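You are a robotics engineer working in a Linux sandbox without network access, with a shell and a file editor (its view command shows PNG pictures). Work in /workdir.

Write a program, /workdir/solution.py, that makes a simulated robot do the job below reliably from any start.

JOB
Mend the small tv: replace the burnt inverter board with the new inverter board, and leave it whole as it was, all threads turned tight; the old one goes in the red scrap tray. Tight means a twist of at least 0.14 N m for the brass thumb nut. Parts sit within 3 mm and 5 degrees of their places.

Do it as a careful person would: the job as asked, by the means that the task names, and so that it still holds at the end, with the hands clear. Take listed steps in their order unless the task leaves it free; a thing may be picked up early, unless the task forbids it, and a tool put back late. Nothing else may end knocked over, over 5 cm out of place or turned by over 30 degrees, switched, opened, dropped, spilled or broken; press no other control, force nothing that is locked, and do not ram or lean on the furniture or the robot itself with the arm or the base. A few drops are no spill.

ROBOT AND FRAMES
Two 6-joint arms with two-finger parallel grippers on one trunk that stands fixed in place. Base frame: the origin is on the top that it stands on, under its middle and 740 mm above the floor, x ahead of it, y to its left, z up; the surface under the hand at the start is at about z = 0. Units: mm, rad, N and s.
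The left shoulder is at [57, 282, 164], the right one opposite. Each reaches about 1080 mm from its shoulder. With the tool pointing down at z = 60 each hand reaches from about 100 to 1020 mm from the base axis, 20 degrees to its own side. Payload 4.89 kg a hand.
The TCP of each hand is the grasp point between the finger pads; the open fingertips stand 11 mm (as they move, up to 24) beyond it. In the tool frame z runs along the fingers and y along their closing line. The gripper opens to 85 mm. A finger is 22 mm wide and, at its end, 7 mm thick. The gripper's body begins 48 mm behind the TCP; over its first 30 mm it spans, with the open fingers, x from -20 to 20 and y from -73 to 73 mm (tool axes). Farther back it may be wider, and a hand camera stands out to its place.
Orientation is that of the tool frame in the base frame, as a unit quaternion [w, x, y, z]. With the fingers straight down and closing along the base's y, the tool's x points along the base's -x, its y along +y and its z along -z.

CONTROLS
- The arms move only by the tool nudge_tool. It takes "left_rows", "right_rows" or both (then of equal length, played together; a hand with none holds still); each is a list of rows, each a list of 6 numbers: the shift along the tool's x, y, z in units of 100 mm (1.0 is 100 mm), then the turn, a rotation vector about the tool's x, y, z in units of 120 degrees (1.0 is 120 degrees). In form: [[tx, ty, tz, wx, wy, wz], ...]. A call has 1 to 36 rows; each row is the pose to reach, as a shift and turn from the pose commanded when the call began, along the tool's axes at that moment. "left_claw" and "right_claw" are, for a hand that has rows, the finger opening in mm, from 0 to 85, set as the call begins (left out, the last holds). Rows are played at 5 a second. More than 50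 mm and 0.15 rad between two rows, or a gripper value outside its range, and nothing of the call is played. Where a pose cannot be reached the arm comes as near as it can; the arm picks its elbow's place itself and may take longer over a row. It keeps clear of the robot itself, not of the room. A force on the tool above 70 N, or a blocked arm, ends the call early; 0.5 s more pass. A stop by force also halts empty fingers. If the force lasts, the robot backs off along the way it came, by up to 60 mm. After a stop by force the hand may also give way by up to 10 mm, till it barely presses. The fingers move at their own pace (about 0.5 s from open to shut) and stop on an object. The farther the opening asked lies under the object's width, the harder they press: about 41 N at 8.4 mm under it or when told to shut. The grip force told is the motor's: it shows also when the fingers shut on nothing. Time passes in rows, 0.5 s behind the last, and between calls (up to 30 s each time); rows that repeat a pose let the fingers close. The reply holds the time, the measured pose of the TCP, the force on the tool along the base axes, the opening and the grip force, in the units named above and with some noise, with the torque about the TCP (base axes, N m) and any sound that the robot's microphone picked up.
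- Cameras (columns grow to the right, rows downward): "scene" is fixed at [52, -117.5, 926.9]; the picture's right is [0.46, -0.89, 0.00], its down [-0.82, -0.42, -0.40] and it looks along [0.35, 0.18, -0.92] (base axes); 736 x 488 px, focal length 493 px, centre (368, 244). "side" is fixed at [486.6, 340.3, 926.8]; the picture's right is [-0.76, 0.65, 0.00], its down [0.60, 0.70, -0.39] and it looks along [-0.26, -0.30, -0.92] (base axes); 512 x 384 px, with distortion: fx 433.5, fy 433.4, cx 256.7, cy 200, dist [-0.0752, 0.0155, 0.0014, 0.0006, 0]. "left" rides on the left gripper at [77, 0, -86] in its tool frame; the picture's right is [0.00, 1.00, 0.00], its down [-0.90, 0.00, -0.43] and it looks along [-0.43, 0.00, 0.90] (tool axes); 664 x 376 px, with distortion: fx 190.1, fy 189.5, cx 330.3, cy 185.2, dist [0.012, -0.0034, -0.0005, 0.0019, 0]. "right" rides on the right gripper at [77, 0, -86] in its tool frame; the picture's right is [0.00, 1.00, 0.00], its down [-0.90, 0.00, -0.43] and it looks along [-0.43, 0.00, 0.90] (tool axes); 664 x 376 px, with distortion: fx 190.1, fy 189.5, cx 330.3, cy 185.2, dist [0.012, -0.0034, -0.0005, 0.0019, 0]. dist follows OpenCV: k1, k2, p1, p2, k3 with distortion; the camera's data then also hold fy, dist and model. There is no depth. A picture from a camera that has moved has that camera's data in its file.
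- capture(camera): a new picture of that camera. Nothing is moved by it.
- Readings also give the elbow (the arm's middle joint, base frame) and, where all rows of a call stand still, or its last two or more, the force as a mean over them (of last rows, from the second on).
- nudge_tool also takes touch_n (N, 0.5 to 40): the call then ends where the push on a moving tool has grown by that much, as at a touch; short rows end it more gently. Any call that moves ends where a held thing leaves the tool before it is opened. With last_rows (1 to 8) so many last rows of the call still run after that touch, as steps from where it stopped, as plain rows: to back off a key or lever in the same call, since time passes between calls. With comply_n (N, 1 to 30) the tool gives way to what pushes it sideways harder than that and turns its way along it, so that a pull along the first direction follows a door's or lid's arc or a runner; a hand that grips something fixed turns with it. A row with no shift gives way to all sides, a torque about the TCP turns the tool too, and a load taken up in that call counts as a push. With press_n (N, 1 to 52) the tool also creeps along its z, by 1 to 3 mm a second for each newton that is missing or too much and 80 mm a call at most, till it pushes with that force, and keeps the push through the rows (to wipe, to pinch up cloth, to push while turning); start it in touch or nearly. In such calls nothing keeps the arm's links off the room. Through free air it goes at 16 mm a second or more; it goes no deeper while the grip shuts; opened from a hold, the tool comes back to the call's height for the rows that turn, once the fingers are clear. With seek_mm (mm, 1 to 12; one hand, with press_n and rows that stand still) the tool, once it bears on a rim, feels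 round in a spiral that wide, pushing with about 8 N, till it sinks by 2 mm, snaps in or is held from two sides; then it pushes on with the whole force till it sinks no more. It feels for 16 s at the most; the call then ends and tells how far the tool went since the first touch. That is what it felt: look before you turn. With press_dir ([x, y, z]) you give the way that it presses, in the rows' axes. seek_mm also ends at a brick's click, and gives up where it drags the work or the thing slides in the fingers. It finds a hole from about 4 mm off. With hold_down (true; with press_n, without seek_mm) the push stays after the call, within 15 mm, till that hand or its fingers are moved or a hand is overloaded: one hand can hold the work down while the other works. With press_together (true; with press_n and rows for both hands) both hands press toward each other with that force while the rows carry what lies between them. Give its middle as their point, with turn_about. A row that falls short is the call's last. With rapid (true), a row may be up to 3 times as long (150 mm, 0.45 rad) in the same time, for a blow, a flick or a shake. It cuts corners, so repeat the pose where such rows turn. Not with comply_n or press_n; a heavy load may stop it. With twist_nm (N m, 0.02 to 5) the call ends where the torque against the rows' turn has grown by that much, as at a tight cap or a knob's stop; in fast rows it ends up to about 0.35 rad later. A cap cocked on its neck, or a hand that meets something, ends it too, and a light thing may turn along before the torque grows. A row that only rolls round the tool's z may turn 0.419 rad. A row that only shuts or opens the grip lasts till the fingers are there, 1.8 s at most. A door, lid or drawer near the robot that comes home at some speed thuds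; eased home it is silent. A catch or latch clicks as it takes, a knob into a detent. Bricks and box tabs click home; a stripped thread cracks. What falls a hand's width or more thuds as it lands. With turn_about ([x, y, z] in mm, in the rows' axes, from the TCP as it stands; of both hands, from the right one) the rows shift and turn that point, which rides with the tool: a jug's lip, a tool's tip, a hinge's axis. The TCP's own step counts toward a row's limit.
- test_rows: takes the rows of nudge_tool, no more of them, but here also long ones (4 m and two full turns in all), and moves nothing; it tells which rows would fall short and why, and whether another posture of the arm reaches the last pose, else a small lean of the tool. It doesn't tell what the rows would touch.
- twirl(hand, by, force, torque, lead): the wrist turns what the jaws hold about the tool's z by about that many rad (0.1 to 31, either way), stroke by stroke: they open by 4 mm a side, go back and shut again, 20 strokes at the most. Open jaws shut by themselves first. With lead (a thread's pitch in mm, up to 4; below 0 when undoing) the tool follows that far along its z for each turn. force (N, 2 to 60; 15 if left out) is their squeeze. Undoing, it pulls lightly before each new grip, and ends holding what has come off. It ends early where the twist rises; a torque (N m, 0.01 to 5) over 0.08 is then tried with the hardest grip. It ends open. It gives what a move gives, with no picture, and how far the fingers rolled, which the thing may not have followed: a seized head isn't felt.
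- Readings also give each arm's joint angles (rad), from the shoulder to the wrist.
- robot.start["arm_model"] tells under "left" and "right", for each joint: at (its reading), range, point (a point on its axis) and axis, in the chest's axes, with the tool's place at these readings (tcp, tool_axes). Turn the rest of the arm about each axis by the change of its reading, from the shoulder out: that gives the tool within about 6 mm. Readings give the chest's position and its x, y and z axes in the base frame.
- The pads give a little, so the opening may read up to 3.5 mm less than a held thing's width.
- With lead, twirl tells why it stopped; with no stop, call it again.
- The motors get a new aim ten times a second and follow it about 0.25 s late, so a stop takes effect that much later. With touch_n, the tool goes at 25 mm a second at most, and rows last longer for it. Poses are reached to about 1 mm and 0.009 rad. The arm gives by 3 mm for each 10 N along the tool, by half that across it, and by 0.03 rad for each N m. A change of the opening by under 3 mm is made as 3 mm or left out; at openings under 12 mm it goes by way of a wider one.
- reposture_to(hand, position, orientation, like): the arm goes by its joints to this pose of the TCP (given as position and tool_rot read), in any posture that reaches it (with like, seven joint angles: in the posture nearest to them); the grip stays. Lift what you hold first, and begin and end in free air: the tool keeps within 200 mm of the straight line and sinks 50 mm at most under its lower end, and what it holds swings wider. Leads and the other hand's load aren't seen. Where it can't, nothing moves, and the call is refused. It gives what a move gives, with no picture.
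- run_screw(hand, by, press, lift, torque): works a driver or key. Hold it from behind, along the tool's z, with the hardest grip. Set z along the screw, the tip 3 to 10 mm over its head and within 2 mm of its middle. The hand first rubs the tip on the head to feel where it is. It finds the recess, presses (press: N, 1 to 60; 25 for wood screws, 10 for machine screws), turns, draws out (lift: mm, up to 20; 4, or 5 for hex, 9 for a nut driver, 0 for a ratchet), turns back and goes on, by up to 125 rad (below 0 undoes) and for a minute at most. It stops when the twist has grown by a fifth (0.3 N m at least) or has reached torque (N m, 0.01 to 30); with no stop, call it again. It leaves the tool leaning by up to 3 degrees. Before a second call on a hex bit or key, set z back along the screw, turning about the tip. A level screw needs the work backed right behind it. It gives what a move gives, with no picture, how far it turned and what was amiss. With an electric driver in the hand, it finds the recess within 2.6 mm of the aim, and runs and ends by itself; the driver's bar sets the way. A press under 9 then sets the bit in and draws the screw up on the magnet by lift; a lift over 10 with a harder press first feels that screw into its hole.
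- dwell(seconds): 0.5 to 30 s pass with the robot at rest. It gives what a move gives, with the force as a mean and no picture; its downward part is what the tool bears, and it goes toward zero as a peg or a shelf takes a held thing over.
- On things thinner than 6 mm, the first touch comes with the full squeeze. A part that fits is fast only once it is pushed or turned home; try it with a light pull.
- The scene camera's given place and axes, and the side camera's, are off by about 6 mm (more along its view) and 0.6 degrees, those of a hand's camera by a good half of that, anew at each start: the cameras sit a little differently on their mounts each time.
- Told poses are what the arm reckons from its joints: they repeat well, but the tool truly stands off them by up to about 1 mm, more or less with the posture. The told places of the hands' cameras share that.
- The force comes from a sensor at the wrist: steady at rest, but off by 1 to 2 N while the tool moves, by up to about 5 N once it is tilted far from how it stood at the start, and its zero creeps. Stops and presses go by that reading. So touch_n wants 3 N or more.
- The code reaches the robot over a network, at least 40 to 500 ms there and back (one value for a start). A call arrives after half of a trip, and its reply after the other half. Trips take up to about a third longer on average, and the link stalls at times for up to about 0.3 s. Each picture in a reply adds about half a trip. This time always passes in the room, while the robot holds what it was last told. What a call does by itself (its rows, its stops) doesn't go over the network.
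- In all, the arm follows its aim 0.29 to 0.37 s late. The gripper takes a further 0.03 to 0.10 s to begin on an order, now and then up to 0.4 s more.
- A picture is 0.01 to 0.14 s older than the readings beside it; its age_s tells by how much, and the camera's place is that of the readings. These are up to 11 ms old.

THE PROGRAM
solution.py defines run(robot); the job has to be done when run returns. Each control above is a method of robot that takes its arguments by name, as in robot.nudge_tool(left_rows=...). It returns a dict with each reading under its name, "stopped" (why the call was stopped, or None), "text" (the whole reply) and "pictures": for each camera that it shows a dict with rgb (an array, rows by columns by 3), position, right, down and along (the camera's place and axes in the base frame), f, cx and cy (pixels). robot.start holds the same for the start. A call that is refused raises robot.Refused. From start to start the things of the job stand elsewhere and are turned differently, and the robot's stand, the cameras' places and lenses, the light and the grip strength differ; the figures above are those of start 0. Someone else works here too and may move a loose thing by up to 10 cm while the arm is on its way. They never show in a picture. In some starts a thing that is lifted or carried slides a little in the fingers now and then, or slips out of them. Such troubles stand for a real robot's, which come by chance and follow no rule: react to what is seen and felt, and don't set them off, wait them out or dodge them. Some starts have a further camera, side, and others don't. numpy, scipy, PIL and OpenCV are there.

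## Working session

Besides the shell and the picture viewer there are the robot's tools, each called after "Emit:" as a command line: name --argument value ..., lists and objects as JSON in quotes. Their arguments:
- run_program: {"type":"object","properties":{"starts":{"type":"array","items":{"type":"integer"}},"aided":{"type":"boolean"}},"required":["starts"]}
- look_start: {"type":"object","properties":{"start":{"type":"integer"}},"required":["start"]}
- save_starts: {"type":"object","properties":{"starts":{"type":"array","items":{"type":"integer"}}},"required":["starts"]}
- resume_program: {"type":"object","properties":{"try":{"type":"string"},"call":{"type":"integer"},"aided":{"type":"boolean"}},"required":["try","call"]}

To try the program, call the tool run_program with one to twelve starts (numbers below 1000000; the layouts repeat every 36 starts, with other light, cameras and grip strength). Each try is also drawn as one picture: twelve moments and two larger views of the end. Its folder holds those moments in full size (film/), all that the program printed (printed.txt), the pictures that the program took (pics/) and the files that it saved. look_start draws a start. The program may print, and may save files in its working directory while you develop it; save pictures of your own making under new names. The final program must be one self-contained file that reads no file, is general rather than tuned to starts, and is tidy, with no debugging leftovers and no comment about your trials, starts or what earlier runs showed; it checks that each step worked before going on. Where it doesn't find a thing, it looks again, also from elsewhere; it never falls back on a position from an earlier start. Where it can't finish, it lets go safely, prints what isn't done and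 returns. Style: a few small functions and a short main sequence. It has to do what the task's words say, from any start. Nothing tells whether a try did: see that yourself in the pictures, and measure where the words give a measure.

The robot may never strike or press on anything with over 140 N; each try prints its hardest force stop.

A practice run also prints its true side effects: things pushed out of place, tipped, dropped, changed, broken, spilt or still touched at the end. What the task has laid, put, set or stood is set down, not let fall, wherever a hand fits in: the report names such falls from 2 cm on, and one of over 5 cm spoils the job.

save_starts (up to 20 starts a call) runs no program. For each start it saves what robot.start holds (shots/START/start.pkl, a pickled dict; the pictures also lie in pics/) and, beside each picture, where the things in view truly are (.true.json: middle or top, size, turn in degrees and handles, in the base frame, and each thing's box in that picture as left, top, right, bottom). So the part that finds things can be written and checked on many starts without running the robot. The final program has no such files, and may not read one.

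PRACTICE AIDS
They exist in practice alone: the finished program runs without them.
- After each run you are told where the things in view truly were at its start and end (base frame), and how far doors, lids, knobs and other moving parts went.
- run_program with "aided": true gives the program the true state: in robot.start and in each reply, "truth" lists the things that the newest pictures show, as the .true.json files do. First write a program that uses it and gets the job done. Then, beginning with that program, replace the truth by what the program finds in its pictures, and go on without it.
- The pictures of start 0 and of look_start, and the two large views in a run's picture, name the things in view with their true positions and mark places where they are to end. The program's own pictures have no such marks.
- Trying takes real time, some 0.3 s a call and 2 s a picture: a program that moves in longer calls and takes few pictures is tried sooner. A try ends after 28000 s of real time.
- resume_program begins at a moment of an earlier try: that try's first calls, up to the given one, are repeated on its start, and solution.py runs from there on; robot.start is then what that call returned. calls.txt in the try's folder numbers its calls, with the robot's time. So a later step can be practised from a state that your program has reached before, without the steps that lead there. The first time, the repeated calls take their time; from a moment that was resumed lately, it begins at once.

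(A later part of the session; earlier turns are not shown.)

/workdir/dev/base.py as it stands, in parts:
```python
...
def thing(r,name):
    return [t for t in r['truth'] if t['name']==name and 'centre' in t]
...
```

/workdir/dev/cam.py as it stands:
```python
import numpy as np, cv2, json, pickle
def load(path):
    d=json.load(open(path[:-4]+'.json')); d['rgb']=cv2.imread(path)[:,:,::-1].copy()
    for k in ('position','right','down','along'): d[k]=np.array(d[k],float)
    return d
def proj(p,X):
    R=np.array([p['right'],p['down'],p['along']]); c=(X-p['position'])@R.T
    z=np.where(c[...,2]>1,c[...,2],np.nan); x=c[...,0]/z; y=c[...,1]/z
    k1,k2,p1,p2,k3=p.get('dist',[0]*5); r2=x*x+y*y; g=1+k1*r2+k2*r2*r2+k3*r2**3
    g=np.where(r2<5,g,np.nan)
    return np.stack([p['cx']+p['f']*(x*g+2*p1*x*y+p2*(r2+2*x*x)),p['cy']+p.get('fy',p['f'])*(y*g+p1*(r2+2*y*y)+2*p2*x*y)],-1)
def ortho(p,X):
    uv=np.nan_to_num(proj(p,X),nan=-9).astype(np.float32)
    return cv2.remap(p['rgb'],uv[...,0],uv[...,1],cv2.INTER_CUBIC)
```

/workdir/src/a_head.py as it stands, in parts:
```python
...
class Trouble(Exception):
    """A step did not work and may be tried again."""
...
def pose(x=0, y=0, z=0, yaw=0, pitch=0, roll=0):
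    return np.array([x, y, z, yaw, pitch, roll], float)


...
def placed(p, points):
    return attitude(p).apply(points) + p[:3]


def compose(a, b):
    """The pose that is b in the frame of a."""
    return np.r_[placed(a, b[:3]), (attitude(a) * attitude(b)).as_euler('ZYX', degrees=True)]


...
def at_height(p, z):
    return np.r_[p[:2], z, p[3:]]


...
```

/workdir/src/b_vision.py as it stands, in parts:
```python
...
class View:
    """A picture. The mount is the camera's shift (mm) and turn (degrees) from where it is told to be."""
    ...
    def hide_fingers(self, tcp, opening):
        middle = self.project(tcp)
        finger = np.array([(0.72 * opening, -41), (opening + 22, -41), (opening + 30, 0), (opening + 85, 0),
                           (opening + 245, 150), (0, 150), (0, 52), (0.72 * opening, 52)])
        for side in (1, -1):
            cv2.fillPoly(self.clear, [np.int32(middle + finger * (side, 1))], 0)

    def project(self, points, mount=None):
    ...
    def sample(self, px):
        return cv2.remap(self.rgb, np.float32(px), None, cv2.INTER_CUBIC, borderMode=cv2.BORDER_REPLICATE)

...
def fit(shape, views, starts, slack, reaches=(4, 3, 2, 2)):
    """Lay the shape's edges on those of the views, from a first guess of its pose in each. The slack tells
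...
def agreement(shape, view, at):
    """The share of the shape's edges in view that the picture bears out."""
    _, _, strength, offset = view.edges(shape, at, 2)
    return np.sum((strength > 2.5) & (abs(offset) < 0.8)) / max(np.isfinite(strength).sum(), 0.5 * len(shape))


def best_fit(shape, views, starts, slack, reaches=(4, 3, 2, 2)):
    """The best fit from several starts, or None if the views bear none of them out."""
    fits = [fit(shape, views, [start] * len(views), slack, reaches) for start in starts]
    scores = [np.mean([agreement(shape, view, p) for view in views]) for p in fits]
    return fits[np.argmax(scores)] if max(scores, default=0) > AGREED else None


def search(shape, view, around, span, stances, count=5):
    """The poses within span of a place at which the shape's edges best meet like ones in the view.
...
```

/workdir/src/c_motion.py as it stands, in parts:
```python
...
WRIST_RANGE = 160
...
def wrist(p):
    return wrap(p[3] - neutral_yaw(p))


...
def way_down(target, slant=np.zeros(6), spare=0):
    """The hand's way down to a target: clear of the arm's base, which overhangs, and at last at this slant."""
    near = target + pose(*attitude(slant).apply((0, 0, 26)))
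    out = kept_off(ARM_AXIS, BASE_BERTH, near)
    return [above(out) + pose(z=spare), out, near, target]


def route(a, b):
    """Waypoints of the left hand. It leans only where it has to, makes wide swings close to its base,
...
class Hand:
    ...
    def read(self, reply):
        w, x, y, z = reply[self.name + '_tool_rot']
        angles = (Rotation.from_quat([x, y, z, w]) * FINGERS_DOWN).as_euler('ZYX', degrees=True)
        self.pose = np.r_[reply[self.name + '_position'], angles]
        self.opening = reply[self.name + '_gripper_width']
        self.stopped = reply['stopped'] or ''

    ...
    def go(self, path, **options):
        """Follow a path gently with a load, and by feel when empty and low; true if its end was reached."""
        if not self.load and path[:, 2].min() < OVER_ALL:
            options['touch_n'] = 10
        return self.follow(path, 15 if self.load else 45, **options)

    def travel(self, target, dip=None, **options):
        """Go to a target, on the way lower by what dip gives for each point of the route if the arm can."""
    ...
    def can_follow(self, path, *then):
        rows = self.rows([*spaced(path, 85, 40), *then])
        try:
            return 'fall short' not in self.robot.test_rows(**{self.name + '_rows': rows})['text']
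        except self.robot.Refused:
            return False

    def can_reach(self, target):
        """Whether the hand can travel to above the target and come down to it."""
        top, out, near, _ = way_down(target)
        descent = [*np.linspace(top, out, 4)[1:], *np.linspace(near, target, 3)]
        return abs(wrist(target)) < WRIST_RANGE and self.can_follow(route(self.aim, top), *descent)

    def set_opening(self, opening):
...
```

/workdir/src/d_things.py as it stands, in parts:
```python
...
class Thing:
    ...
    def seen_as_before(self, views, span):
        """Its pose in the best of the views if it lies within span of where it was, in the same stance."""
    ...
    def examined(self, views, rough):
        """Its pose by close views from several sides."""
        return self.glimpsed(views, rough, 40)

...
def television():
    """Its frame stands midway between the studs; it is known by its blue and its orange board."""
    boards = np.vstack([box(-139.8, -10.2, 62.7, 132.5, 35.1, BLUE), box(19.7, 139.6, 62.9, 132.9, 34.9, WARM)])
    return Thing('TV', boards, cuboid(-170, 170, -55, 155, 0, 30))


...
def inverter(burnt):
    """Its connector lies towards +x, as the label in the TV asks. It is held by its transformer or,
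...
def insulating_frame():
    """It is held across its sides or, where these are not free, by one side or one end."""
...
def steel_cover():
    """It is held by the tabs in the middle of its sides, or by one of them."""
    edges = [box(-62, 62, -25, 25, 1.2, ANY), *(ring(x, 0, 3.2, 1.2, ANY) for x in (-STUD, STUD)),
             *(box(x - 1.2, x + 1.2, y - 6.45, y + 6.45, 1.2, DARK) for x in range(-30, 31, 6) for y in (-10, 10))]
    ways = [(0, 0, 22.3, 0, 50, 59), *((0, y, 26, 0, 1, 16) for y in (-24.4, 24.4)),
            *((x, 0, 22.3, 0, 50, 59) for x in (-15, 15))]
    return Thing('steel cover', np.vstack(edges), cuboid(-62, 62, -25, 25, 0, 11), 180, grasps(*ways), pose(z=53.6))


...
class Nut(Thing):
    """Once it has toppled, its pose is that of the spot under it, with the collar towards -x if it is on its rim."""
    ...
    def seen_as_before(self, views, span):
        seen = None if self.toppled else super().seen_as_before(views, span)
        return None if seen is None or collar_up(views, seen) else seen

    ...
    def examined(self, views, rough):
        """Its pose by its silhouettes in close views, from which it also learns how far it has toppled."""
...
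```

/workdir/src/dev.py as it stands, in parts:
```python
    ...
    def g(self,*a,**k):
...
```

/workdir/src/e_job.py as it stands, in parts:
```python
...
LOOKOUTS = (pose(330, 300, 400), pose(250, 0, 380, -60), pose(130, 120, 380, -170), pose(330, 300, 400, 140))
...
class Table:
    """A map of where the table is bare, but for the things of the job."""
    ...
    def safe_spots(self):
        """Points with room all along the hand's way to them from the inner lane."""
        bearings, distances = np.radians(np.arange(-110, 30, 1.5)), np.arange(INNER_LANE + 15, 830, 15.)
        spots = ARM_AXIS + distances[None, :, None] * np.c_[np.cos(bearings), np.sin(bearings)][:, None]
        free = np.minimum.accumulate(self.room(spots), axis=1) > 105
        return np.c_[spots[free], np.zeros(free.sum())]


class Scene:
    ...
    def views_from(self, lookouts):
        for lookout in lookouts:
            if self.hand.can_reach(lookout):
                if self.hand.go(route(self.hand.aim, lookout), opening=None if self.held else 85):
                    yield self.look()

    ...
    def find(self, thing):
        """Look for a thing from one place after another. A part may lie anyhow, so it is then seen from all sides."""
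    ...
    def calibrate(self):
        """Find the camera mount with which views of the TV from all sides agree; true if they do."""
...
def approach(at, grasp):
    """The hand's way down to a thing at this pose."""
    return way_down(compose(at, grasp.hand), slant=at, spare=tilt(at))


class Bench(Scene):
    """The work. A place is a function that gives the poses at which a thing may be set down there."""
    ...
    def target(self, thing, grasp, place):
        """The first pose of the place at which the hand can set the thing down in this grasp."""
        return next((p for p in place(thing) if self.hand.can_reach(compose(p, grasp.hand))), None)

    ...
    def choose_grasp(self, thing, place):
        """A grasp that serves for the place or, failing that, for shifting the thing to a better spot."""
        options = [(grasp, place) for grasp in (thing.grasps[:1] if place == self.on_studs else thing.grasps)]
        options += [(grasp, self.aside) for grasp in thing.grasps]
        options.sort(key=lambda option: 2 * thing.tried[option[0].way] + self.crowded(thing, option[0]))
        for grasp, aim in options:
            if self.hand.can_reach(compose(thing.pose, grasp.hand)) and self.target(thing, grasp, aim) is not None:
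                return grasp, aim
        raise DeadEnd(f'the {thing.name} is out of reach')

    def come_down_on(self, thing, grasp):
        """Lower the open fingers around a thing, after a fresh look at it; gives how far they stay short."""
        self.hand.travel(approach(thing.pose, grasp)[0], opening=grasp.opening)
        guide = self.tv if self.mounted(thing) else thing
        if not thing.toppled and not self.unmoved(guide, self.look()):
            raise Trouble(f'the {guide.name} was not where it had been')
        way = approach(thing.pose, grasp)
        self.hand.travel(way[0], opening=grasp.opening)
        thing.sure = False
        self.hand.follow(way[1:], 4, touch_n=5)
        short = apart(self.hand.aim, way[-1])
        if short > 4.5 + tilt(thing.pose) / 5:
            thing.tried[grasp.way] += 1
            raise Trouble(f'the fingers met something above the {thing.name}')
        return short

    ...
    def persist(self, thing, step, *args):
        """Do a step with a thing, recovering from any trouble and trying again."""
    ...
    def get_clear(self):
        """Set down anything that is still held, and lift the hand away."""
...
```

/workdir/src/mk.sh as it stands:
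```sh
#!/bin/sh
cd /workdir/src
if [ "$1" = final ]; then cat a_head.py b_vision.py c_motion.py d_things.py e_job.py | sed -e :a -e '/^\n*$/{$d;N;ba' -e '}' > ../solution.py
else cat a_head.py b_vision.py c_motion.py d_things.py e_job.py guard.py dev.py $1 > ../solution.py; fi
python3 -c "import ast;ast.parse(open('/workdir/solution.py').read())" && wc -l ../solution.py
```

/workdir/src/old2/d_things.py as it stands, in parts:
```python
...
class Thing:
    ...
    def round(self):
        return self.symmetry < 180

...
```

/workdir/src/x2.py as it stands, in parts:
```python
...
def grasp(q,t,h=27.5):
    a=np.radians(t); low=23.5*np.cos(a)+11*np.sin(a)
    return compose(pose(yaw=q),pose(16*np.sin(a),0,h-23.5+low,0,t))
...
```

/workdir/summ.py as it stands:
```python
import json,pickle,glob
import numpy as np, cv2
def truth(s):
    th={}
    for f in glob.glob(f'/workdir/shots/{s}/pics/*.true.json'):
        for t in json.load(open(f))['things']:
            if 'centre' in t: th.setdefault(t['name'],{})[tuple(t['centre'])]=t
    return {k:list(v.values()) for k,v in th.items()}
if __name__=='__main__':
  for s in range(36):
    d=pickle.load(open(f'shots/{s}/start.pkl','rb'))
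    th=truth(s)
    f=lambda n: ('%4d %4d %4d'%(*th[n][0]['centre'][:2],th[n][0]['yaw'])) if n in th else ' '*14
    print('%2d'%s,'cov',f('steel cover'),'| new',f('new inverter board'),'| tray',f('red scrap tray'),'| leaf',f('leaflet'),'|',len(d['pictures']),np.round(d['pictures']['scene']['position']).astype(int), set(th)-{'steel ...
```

View /workdir/pics/z.png

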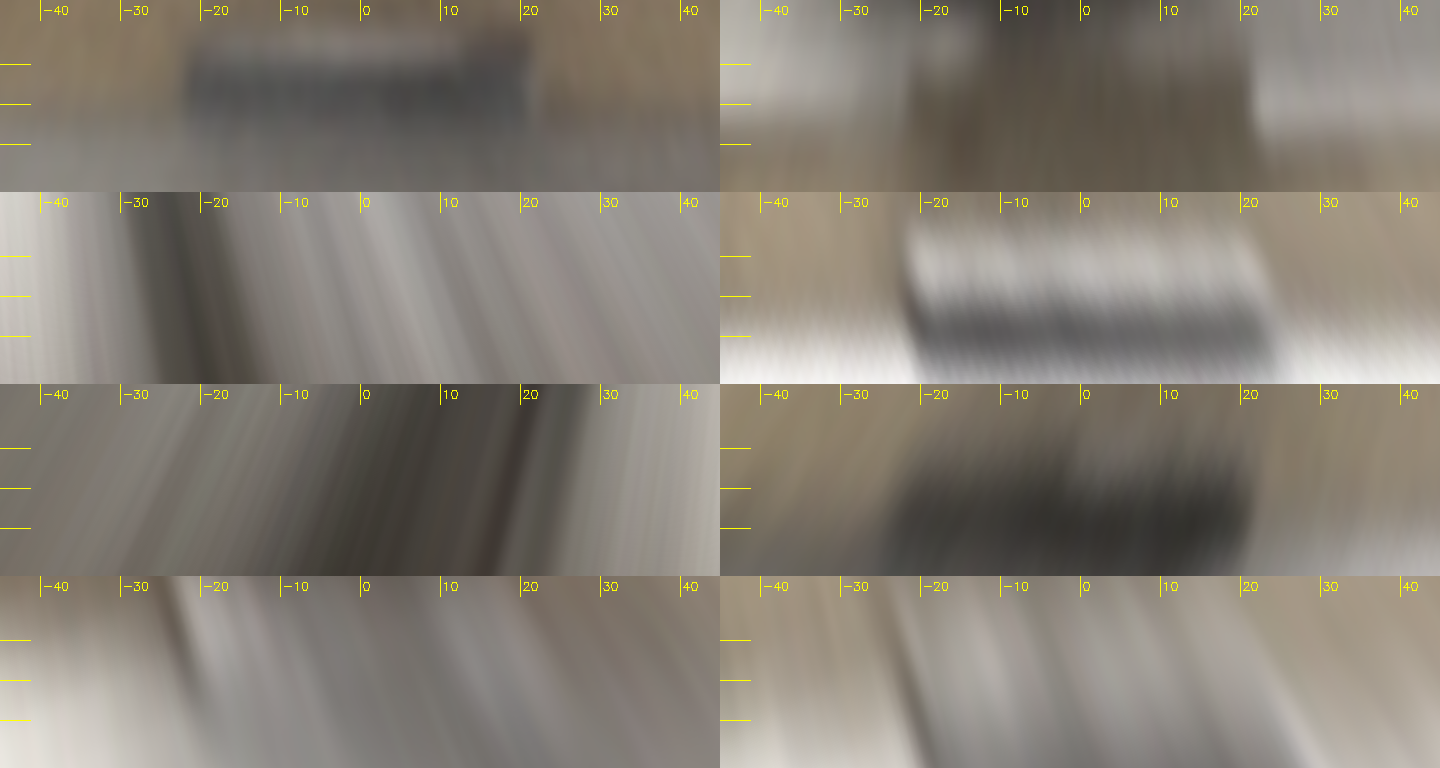

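```bash
cd /workdir/src; python3 - <<'E'
def sub(f,a,b):
    s=open(f).read(); assert s.count(a)==1,(f,a,s.count(a)); open(f,'w').write(s.replace(a,b))
sub('d_things.py','''"""It is held by the tabs in the middle of its sides, or by one of them."""''','''"""It is held by the tabs in the middle of its sides, or by the faces or the ends of one of them."""''')
sub('d_things.py','''            *((x, 0, 22.3, 0, 50, 59) for x in (-15, 15))]
''','''            *((x, 0, 22.3, 0, 50, 59) for x in (-15, 15)), *((0, y, 24.5, 90, 44, 55) for y in (-24.4, 24.4))]
''')
sub('c_motion.py','''    def can_reach(self, target):
        """Whether the hand can travel to above the target and come down to it."""
        top, out, near, _ = way_down(target)
        descent = [*np.linspace(top, out, 4)[1:], *np.linspace(near, target, 3)]
        return abs(wrist(target)) < WRIST_RANGE and self.can_follow(route(self.aim, top), *descent)
''','''    def can_descend(self, top, out, near, target):
        """Whether the hand can travel to the top of a way down and follow it."""
        descent = [*np.linspace(top, out, 4)[1:], *np.linspace(near, target, 3)]
        return abs(wrist(target)) < WRIST_RANGE and self.can_follow(route(self.aim, top), *descent)

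    def can_reach(self, target):
        return self.can_descend(*way_down(target))
''')
sub('e_job.py','''            if self.hand.can_reach(compose(thing.pose, grasp.hand)) and self.target(thing, grasp, aim) is not None:''',
'''            if self.hand.can_descend(*approach(thing.pose, grasp)) and self.target(thing, grasp, aim) is not None:''')
sub('e_job.py','''        self.hand.travel(approach(thing.pose, grasp)[0], opening=grasp.opening)
        guide''','''        if not self.hand.go(route(self.hand.aim, approach(thing.pose, grasp)[0]), opening=grasp.opening):
            thing.tried[grasp.way] += 1
            raise Trouble(f'the hand cannot get above the {thing.name}')
        guide''')
E
cat > dev9.py <<'E'
# practice only: go on from a moment at which the cover leans on the TV
def _run(robot):
    b=Bench(robot); b.tv.pose=pose(248,-195,0,-60)
    b.calibrate()
    views=list(b.views_from(LOOKOUTS))
    for p in (b.new,b.frame): p.pose=compose(b.tv.pose,p.seat)
    b.tray.pose=pose(290,354,0,-116); b.old.pose=pose(311,345,4,64)
    b.nuts[0].pose=pose(210,-111,30.5); b.nuts[1].pose=pose(300,-267,30.5); b.cover.pose=compose(b.tv.pose,pose(z=70))
    b.table=Table(views,b.things); b.spots=b.table.safe_spots()
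    b.find(b.cover)
    if ONLY: b.cover.tried.update({g.way:3 for g in b.cover.grasps if not ONLY(g)})
    try: b.persist(b.cover,b.bring,b.on_studs); print('cover mounted')
    except DeadEnd as e: print(e)
    b.get_clear()
ONLY=None
E
./mk.sh dev9.py
```

```text
1288 ../solution.py
```

Emit:
resume_program --try "043_start315" --call 303 --aided true

```text
start 315: the program ran to its end; ended at 1166 s after 101 calls; force stops 0; side effects: none; picture: runs/044_start315/film.png
truly, at the start (base frame, mm): small television middle [291.0, -170.0, 32.0], turned -60.0 degrees; new inverter board middle [235.0, 118.0, 7.0], turned 156.0 degrees; insulating frame middle [248.0, -195.0, 46.0], turned -60.0 degrees; steel cover middle [248.0, -195.0, 59.0], turned -60.0 degrees; brass thumb nut middle [222.0, -150.0, 61.0], turned -60.0 degrees; brass thumb nut middle [274.0, -240.0, 61.0], turned -60.0 degrees; burnt inverter board middle [248.0, -195.0, 44.0], turned -60.0 degrees; red scrap tray top [290.0, 354.0, 4.0], turned -116.0 degrees; leaflet middle [611.0, -74.0, 133.0], turned -93.0 degrees
truly, at the end (base frame, mm): small television middle [291.0, -170.0, 32.0], turned -60.0 degrees; new inverter board middle [247.0, -195.0, 44.0], turned -60.0 degrees; insulating frame middle [248.0, -194.0, 46.0], turned -60.0 degrees; steel cover middle [247.0, -194.0, 59.0], turned -60.0 degrees; brass thumb nut middle [210.0, -111.0, 37.0], turned -118.0 degrees; brass thumb nut middle [300.0, -267.0, 37.0], turned -60.0 degrees; burnt inverter board middle [311.0, 345.0, 11.0], turned 64.0 degrees; red scrap tray top [290.0, 354.0, 4.0], turned -116.0 degrees; leaflet middle [611.0, -74.0, 133.0], turned -93.0 degrees
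cover mounted
clock 1166.3 real 165
```

```bash
cd /workdir/runs/044_start315; sed -n '/find steel/,$p' log.txt | cut -c1-230 | head -70
```

```text
[ 31 1035.4] find steel cover[ 246.1 -194.4   70.   -60.     0.     0. ] 
[ 34 1064.4]   look -> hand [ 251.8 -185.6  169.4  -60.9    0.1    0.1] open 85.2
[ 37 1073.8]   look -> hand [ 193.1 -231.4  107.7  -67.6   -0.1   -0.1] open 85.2
[ 40 1078.0]   look -> hand [ 193.6 -231.8  108.    52.7    0.1    0.2] open 85.2
[ 43 1085.2]   look -> hand [ 193.2 -231.8  107.7  172.4    0.     0.1] open 85.2
[ 43 1085.2]   examined -> steel cover [ 189.8 -225.8   15.2  120.1   -0.2  -37.1] agree [0.92, 0.9, 0.86] true [188, -228, 19] -60 tilt 37
[ 43 1085.2] bring steel cover[ 189.8 -225.8   15.2  -59.9    0.2   37.1] on_studs 
[ 64 1085.2]   X no reach [125.2  47.4  26.6 119.5  35.    0. ] wrist -180 every row is in reach
[ 65 1085.2]   choose_grasp -> G[ 0.  33.6 26.6 90.  35.   0. ] aside
[ 65 1085.2]   pick steel cover[ 189.8 -225.8   15.2  -59.9    0.2   37.1] G[ 0.  33.6 26.6 90.  35.   0. ] 
[ 67 1100.6]     look -> hand [ 186.4 -229.   144.9   30.3   -2.1    0.2] open 55.2
[ 67 1100.6]     seen_as_before -> steel cover [ 189.3 -225.9   15.2  -60.     0.2   37.1] agree [0.87] true [188, -228, 19] -60 tilt 37
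[ 69 1107.9]     come_down_on -> 0.2 at [ 199.2 -220.1   57.    30.1   -2.1    0.3]
[ 70 1109.0]     grip -> 44 44.0
[ 71 1114.3]   put steel cover[ 189.3 -225.9   15.2  -60.     0.2   37.1] aside 
[ 71 1114.3]     X no reach [125.2  47.4  26.9 119.5  35.    0. ] wrist -180 clock: 1114.3 left_position: [198.7, -220.6, 144.9] left_tool_rot: [0.017, -0.26, 0.966, 0.006] left_force: [0.2, -0.3, -0.5] left_moment: [0.06, 0.04
[ 75 1119.5]     look -> hand [158.6 -11.1 108.5 -60.2  35.    0.3] open 44.0
[ 75 1119.5]     seen_in_hand -> steel cover [ 140.7   19.5   80.6 -150.4   -0.1   -0. ] moved [ 0.5 -1.9 -1.  -0.  -0.3  0. ] agree 0.91  true [141, 19, 87] -151 tilt 1
[ 75 1119.5]     hover -> [ 141.7   18.2    0.  -150.5    0.     0. ]
[ 77 1126.0]     lower -> -0.5 at [159.8 -12.7  27.4 -60.1  35.1   0.4] F [0.9, -2.3, 2.1]
[ 80 1129.0]     look -> hand [159.7 -12.9 108.2 -60.1  35.1   0.4] open 54.9
[ 80 1129.0]     seen_as_before -> steel cover [ 141.9   18.2    0.  -150.3    0.     0. ] agree [0.98] true [143, 18, 6] -151 tilt 0
[ 82 1129.0]   choose_grasp -> G[ 0.   0.  22.3  0.   0.   0. ] on_studs
[ 82 1129.0]   pick steel cover[ 141.9   18.2    0.  -150.3    0.     0. ] G[ 0.   0.  22.3  0.   0.   0. ] 
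[ 84 1134.7]     look -> hand [ 141.9   18.9  107.6 -150.5    0.1   -0.1] open 58.9
[ 84 1134.7]     seen_as_before -> steel cover [ 141.9   18.1    0.  -150.1    0.     0. ] agree [0.95] true [143, 18, 6] -151 tilt 0
[ 86 1141.4]     come_down_on -> 0.1 at [ 141.9   17.7   22.2 -150.5    0.1   -0.1]
[ 87 1142.5]     grip -> 50 49.9
[ 88 1147.7]   put steel cover[ 141.9   18.1    0.  -150.1    0.     0. ] on_studs 
[ 92 1151.8]     look -> hand [ 247.3 -193.7  108.6  -59.9    0.     0. ] open 49.9
[ 92 1151.8]     seen_in_hand -> steel cover [ 246.6 -193.4   85.5  -59.9   -0.1    0. ] moved [-0.6 -0.5 -0.7  0.1 -0.1 -0. ] agree 0.92  true [247, -193, 92] -60 tilt 0
[ 92 1151.8]     seen_as_before -> TV [ 246.2 -194.     0.   -60.     0.     0. ] agree [0.92] true [291, -170, 32] -60 tilt 0
[ 92 1151.8]     hover -> [ 246.2 -194.    53.6  -60.     0.     0. ]
[ 95 1155.7]     look -> hand [ 247.8 -194.1   86.1  -59.9   -0.3    0. ] open 49.9
[ 95 1155.7]     seen_in_hand -> steel cover [ 246.8 -193.4   63.2  -60.    -0.1    0. ] moved [-0.6 -0.   0.3 -0.2  0.2 -0. ] agree 0.95  true [247, -193, 69] -60 tilt 0
[ 95 1155.7]     lower -> 9.6 at [ 247.8 -194.1   86.1  -59.9   -0.3    0. ] F [2.0, -3.1, -1.0]
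[ 96 1159.0]     nudge {'press_n': 6, 'seek_mm': 3} [ 247.4 -194.4   75.7  -59.9    0.     0. ] left joints allow a turn about the tool's z of: [2.967, -2.967] | the left tool went since the first touch: [-0.1, -0.2, -10.0] | stop
[ 97 1160.1]     lower -> -0.8 at [ 247.3 -194.4   75.7  -59.9    0.     0. ] F [0.9, -0.7, 0.9]
[100 1162.5]     look -> hand [ 247.4 -194.5  108.2  -59.9    0.     0. ] open 58.9
[100 1162.5]     seen_as_before -> TV [ 246.2 -194.4    0.   -60.     0.     0. ] agree [0.95] true [291, -170, 32] -60 tilt 0
[100 1162.5]     seen_as_before -> steel cover [ 246.3 -193.3   53.6  -60.1    0.     0. ] agree [0.87] true [247, -194, 59] -60 tilt 0
```

Emit:
save_starts --starts '[1000,1001,1002,1003,1004,1005,1006,1007,1008,1009,1010,1011,1012,1013,1014,1015,1016,1017,1018,1019]'

```text
shots/1000: start.pkl, pics/000_scene.true.json, pics/000_right.true.json, pics/000_left.true.json, pics/000_side.true.json
shots/1001: start.pkl, pics/000_scene.true.json, pics/000_right.true.json, pics/000_left.true.json, pics/000_side.true.json
shots/1002: start.pkl, pics/000_scene.true.json, pics/000_right.true.json, pics/000_left.true.json, pics/000_side.true.json
shots/1003: start.pkl, pics/000_scene.true.json, pics/000_right.true.json, pics/000_left.true.json, pics/000_side.true.json
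shots/1004: start.pkl, pics/000_scene.true.json, pics/000_right.true.json, pics/000_left.true.json, pics/000_side.true.json
shots/1005: start.pkl, pics/000_scene.true.json, pics/000_right.true.json, pics/000_left.true.json, pics/000_side.true.json
shots/1006: start.pkl, pics/000_scene.true.json, pics/000_right.true.json, pics/000_left.true.json, pics/000_side.true.json
shots/1007: start.pkl, pics/000_scene.true.json, pics/000_right.true.json, pics/000_left.true.json, pics/000_side.true.json
shots/1008: start.pkl, pics/000_scene.true.json, pics/000_right.true.json, pics/000_left.true.json, pics/000_side.true.json
shots/1009: start.pkl, pics/000_scene.true.json, pics/000_right.true.json, pics/000_left.true.json, pics/000_side.true.json
shots/1010: start.pkl, pics/000_scene.true.json, pics/000_right.true.json, pics/000_left.true.json, pics/000_side.true.json
shots/1011: start.pkl, pics/000_scene.true.json, pics/000_right.true.json, pics/000_left.true.json, pics/000_side.true.json
shots/1012: start.pkl, pics/000_scene.true.json, pics/000_right.true.json, pics/000_left.true.json, pics/000_side.true.json
shots/1013: start.pkl, pics/000_scene.true.json, pics/000_right.true.json, pics/000_left.true.json, pics/000_side.true.json
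shots/1014: start.pkl, pics/000_scene.true.json, pics/000_right.true.json, pics/000_left.true.json, pics/000_side.true.json
shots/1015: start.pkl, pics/000_scene.true.json, pics/000_right.true.json, pics/000_left.true.json, pics/000_side.true.json
shots/1016: start.pkl, pics/000_scene.true.json, pics/000_right.true.json, pics/000_left.true.json, pics/000_side.true.json
shots/1017: start.pkl, pics/000_scene.true.json, pics/000_right.true.json, pics/000_left.true.json, pics/000_side.true.json
shots/1018: start.pkl, pics/000_scene.true.json, pics/000_right.true.json, pics/000_left.true.json, pics/000_side.true.json
shots/1019: start.pkl, pics/000_scene.true.json, pics/000_right.true.json, pics/000_left.true.json, pics/000_side.true.json
```

```bash
cd /workdir; ls shots | wc -l; ls shots/1000 shots/1000/pics
```

```text
56
shots/1000:
pics
start.pkl

shots/1000/pics:
000_left.json
000_left.png
000_left.true.json
000_right.json
000_right.png
000_right.true.json
000_scene.json
000_scene.png
000_scene.true.json
000_side.json
000_side.png
000_side.true.json
```

```bash
cd /workdir/src; cat > t36.py <<'E'
exec(open('/workdir/src/lab.py').read())
for s in range(1000,1020):
    im=cv2.imread(f'/workdir/shots/{s}/pics/000_left.png'); print(s,int(np.percentile(im.mean(2),75)),end=' | ')
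print()
def tcp(p):
    R=np.array([p['right'],p['down'],p['along']])
    y=R[0]; z=-0.43*R[1]+0.90*R[2]; x=np.cross(y,z)
    return np.array(p['position'])-77*x+86*z
D='/workdir/runs/043_start315/pics/'
rng=np.random.default_rng(0)
def alter(im,g=(1,1,1),blur=0,noise=0):
    im=im*np.float32(g)
    if blur: im=cv2.GaussianBlur(im,(0,0),blur)
    return np.uint8(np.clip(np.round(im+rng.normal(0,noise,im.shape)),0,255))
mount=np.zeros(6); A={}
def V(n,o=85):
    p=load(D+f'{n:03d}_left.png'); p['rgb']=alter(p['rgb'],**A); v=View(p,mount); v.hide_fingers(tcp(p),o); return v
tv=television(); tv.pose=pose(248,-195,0,-60)
for A in ({},dict(g=.15,noise=1),dict(g=.3,noise=3),dict(g=1.5),dict(g=2),dict(g=(1.15,1,.85)),dict(g=(.85,1,1.15)),dict(g=(1,1.12,1)),dict(g=(1,.88,1)),dict(blur=1),dict(blur=1.5),dict(noise=8)):
    mount[:]=0
    views=[V(n) for n in (25,28,32,35,39,42)]
    starts=[best_fit(tv.shape,[v],search(tv.shape,v,tv.pose,40,[pose()]),(20,20,15,8)) for v in views]
    vs=[v for v,s in zip(views,starts) if s is not None]; starts=[s for s in starts if s is not None]
    if not starts: print(A,'no TV'); continue
    starts[0]=at_height(starts[0],0)
    seen=fit(tv.shape,vs,starts,(30,30,0,10,0,0,5,5,8,.5,.5,.5),(4,4,3,2,2))
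    out=[f'TV {len(vs)} {min(agreement(tv.shape,v,seen) for v in vs):.2f}']
    for th,n,o,p in ((steel_cover(),322,59,None),(insulating_frame(),318,59,compose(seen,pose(z=38.6))),(inverter(False),300,40,compose(seen,pose(z=37))),(Nut(-52),318,59,pose(210,-111,30.5))):
        v=V(n,o); th.pose=pose(*tcp(v.picture)[:2]) if p is None else p
        r=th.seen_as_before([v],20); out.append(f'{th.name[:5]} '+('NONE' if r is None else f'{agreement(th.shape,v,r):.2f}'))
    nut=Nut(52); r=nut.examined([V(n) for n in (339,342,345)],pose(210,-111,39)); out.append(f'exam {nut.toppled} {None if r is None else r[:3]}')
    print(A,*out,sep=' | ')
E
python3 t36.py
```

```text
1000 155 | 1001 126 | 1002 159 | 1003 153 | 1004 135 | 1005 130 | 1006 155 | 1007 163 | 1008 179 | 1009 171 | 1010 182 | 1011 179 | 1012 157 | 1013 145 | 1014 128 | 1015 161 | 1016 186 | 1017 137 | 1018 180 | 1019 132 | 
{} | TV 6 0.77 | steel 0.96 | insul 0.93 | new b 0.87 | thumb 1.00 | exam 0 [ 208.61 -111.36   30.66]
{'g': 0.15, 'noise': 1} | TV 6 0.71 | steel 0.96 | insul 0.91 | new b 0.76 | thumb 0.93 | exam 0 [ 208.78 -111.36   30.42]
{'g': 0.3, 'noise': 3} | TV 6 0.64 | steel 0.96 | insul 0.89 | new b 0.76 | thumb 0.91 | exam 0 [ 208.8  -111.35   30.29]
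{'g': 1.5} | TV 6 0.70 | steel 0.96 | insul 0.93 | new b 0.87 | thumb NONE | exam 0 [ 208.35 -111.76   31.66]
{'g': 2} | TV 6 0.66 | steel 0.96 | insul 0.92 | new b 0.87 | thumb NONE | exam 0 [ 208.38 -112.4    32.03]
{'g': (1.15, 1, 0.85)} | TV 6 0.78 | steel 0.96 | insul 0.90 | new b 0.87 | thumb 0.91 | exam 0 None
{'g': (0.85, 1, 1.15)} | TV 6 0.54 | steel 0.96 | insul 0.90 | new b 0.85 | thumb 0.96 | exam 0 [ 208.51 -111.77   31.44]
{'g': (1, 1.12, 1)} | TV 6 0.76 | steel 0.96 | insul 0.92 | new b 0.87 | thumb 1.00 | exam 0 [ 208.6  -111.36   30.67]
{'g': (1, 0.88, 1)} | TV 6 0.76 | steel 0.96 | insul 0.92 | new b 0.87 | thumb 1.00 | exam 0 None
{'blur': 1} | TV 6 0.73 | steel 0.90 | insul 0.85 | new b 0.87 | thumb 1.00 | exam 0 [ 208.66 -111.36   30.52]
{'blur': 1.5} | TV 6 0.69 | steel 0.81 | insul 0.76 | new b 0.85 | thumb 1.00 | exam 0 [ 208.75 -111.37   30.41]
{'noise': 8} | TV 6 0.71 | steel 0.96 | insul 0.92 | new b 0.77 | thumb 0.83 | exam 0 [ 208.72 -111.4    31.04]
```

```bash
cd /workdir/src; nproc; cat > t37.py <<'E'
exec(open('/workdir/src/lab.py').read())
from multiprocessing import Pool
def tcp(p):
    R=np.array([p['right'],p['down'],p['along']])
    y=R[0]; z=-0.43*R[1]+0.90*R[2]; x=np.cross(y,z)
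    return np.array(p['position'])-77*x+86*z,np.degrees(np.arctan2(-x[1],-x[0]))
runs={}
for d in sorted(glob.glob('/workdir/runs/0*_start*')):
    if int(d.split('/')[-1][:3])>=24 and len(glob.glob(d+'/pics/*left.png'))>40: runs[int(d.split('start')[1])]=d
def job(d):
    cv2.setNumThreads(1)
    f=sorted(glob.glob(d+'/pics/*left.png'))[5:11]; mount=np.zeros(6); views=[]
    for x in f:
        p=load(x); v=View(p,mount); v.hide_fingers(tcp(p)[0],85); views.append(v)
    t,yaw=tcp(views[-1].picture); tv=television(); tv.pose=pose(*t[:2],0,yaw)
    starts=[best_fit(tv.shape,[v],search(tv.shape,v,tv.pose,40,[pose()]),(20,20,15,8)) for v in views]
    vs=[v for v,s in zip(views,starts) if s is not None]; starts=[s for s in starts if s is not None]
    if not starts: return (0,d[-12:],0,0,0)
    starts[0]=at_height(starts[0],0)
    seen=fit(tv.shape,vs,starts,(30,30,0,10,0,0,5,5,8,.5,.5,.5),(4,4,3,2,2))
    a=sorted(round(float(agreement(tv.shape,v,seen)),2) for v in vs)
    pts=placed(seen,np.array([[x,y,30.5] for x in (-95,-85,85,95) for y in (-20,0,20)]))
    c=np.median(np.vstack([v.sample(v.project(pts)[None])[0] for v in vs]),0)
    return (a[0],d[-12:],a,round(float(c[0]/c[1]),2),round(float(c[2]/c[1]),2))
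with Pool(4) as P: R=sorted(P.map(job,list(runs.values())))
for r in R[:12]: print(r)
print(len(R),np.percentile([r[3] for r in R],[0,10,50,90,100]),np.percentile([r[4] for r in R],[0,10,50,90,100]))
E
time python3 t37.py
```

```text
2
(0.7, '/024_start93', [0.7, 0.86, 0.88, 0.93, 0.94, 1.0], 1.04, 0.91)
(0.75, '025_start171', [0.75, 0.89, 0.9, 0.9, 0.91, 0.97], 1.06, 0.94)
(0.75, '043_start319', [0.75, 0.82, 0.86, 0.89, 0.93, 0.94], 1.09, 0.87)
(0.76, '037_start306', [0.76, 0.89, 0.91, 0.92, 0.92, 0.97], 1.04, 0.92)
(0.77, '025_start160', [0.77, 0.89, 0.92, 0.93, 0.97, 0.99], 1.07, 0.9)
(0.77, '027_start201', [0.77, 0.86, 0.86, 0.94, 0.95, 0.99], 1.0, 0.94)
(0.77, '036_start273', [0.77, 0.88, 0.89, 0.9, 0.95, 1.0], 1.06, 0.91)
(0.77, '043_start312', [0.77, 0.88, 0.9, 0.92, 0.94, 0.99], 1.05, 0.84)
(0.77, '043_start315', [0.77, 0.88, 0.9, 0.92, 0.93, 0.99], 1.1, 0.89)
(0.78, '035_start255', [0.78, 0.89, 0.91, 0.91, 0.95, 0.99], 1.04, 0.89)
(0.78, '035_start258', [0.78, 0.89, 0.89, 0.9, 0.95, 0.98], 1.01, 0.98)
(0.78, '037_start304', [0.78, 0.87, 0.87, 0.91, 0.91, 0.99], 1.04, 0.96)
66 [0.91 1.   1.06 1.11 1.15] [0.84 0.86 0.91 0.95 0.99]
real	0m35.155s
user	1m2.842s
sys	0m2.401s
```

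```bash
cd /workdir/src; mkdir -p good4 && cp a_head.py b_vision.py c_motion.py d_things.py e_job.py good4/; ./mk.sh final; awk 'length>120' ../solution.py; diff final_037.py ../solution.py
```

```text
1173 ../solution.py
71,72c71,73
< CELL = 3.0     # mm, in views that are redrawn from above
< AGREED = 0.62  # the share of a thing's edges that must show for it to count as seen
---
> CELL = 3.0      # mm, in views that are redrawn from above
> EXPOSURE = 120  # a dim picture is brightened until a quarter of it is this light
> AGREED = 0.62   # the share of a thing's edges that must show for it to count as seen
97c98,99
<         self.rgb = cv2.GaussianBlur(picture['rgb'].astype(np.float32), (0, 0), 0.7)
---
>         gain = max(1.0, EXPOSURE / float(np.percentile(picture['rgb'].mean(2), 75) + 1))
>         self.rgb = cv2.GaussianBlur(picture['rgb'].astype(np.float32) * gain, (0, 0), 0.7)
407,409c409,410
<     def can_reach(self, target):
<         """Whether the hand can travel to above the target and come down to it."""
<         top, out, near, _ = way_down(target)
---
>     def can_descend(self, top, out, near, target):
>         """Whether the hand can travel to the top of a way down and follow it."""
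412a414,416
>     def can_reach(self, target):
>         return self.can_descend(*way_down(target))
> 
570c574
<     """It is held by the tabs in the middle of its sides, or by one of them."""
---
>     """It is held by the tabs in the middle of its sides, or by the faces or the ends of one of them."""
574c578
<             *((x, 0, 22.3, 0, 50, 59) for x in (-15, 15))]
---
>             *((x, 0, 22.3, 0, 50, 59) for x in (-15, 15)), *((0, y, 24.5, 90, 44, 55) for y in (-24.4, 24.4))]
929c933
<             if self.hand.can_reach(compose(thing.pose, grasp.hand)) and self.target(thing, grasp, aim) is not None:
---
>             if self.hand.can_descend(*approach(thing.pose, grasp)) and self.target(thing, grasp, aim) is not None:
935c939,941
<         self.hand.travel(approach(thing.pose, grasp)[0], opening=grasp.opening)
---
>         if not self.hand.go(route(self.hand.aim, approach(thing.pose, grasp)[0]), opening=grasp.opening):
>             thing.tried[grasp.way] += 1
>             raise Trouble(f'the hand cannot get above the {thing.name}')
```

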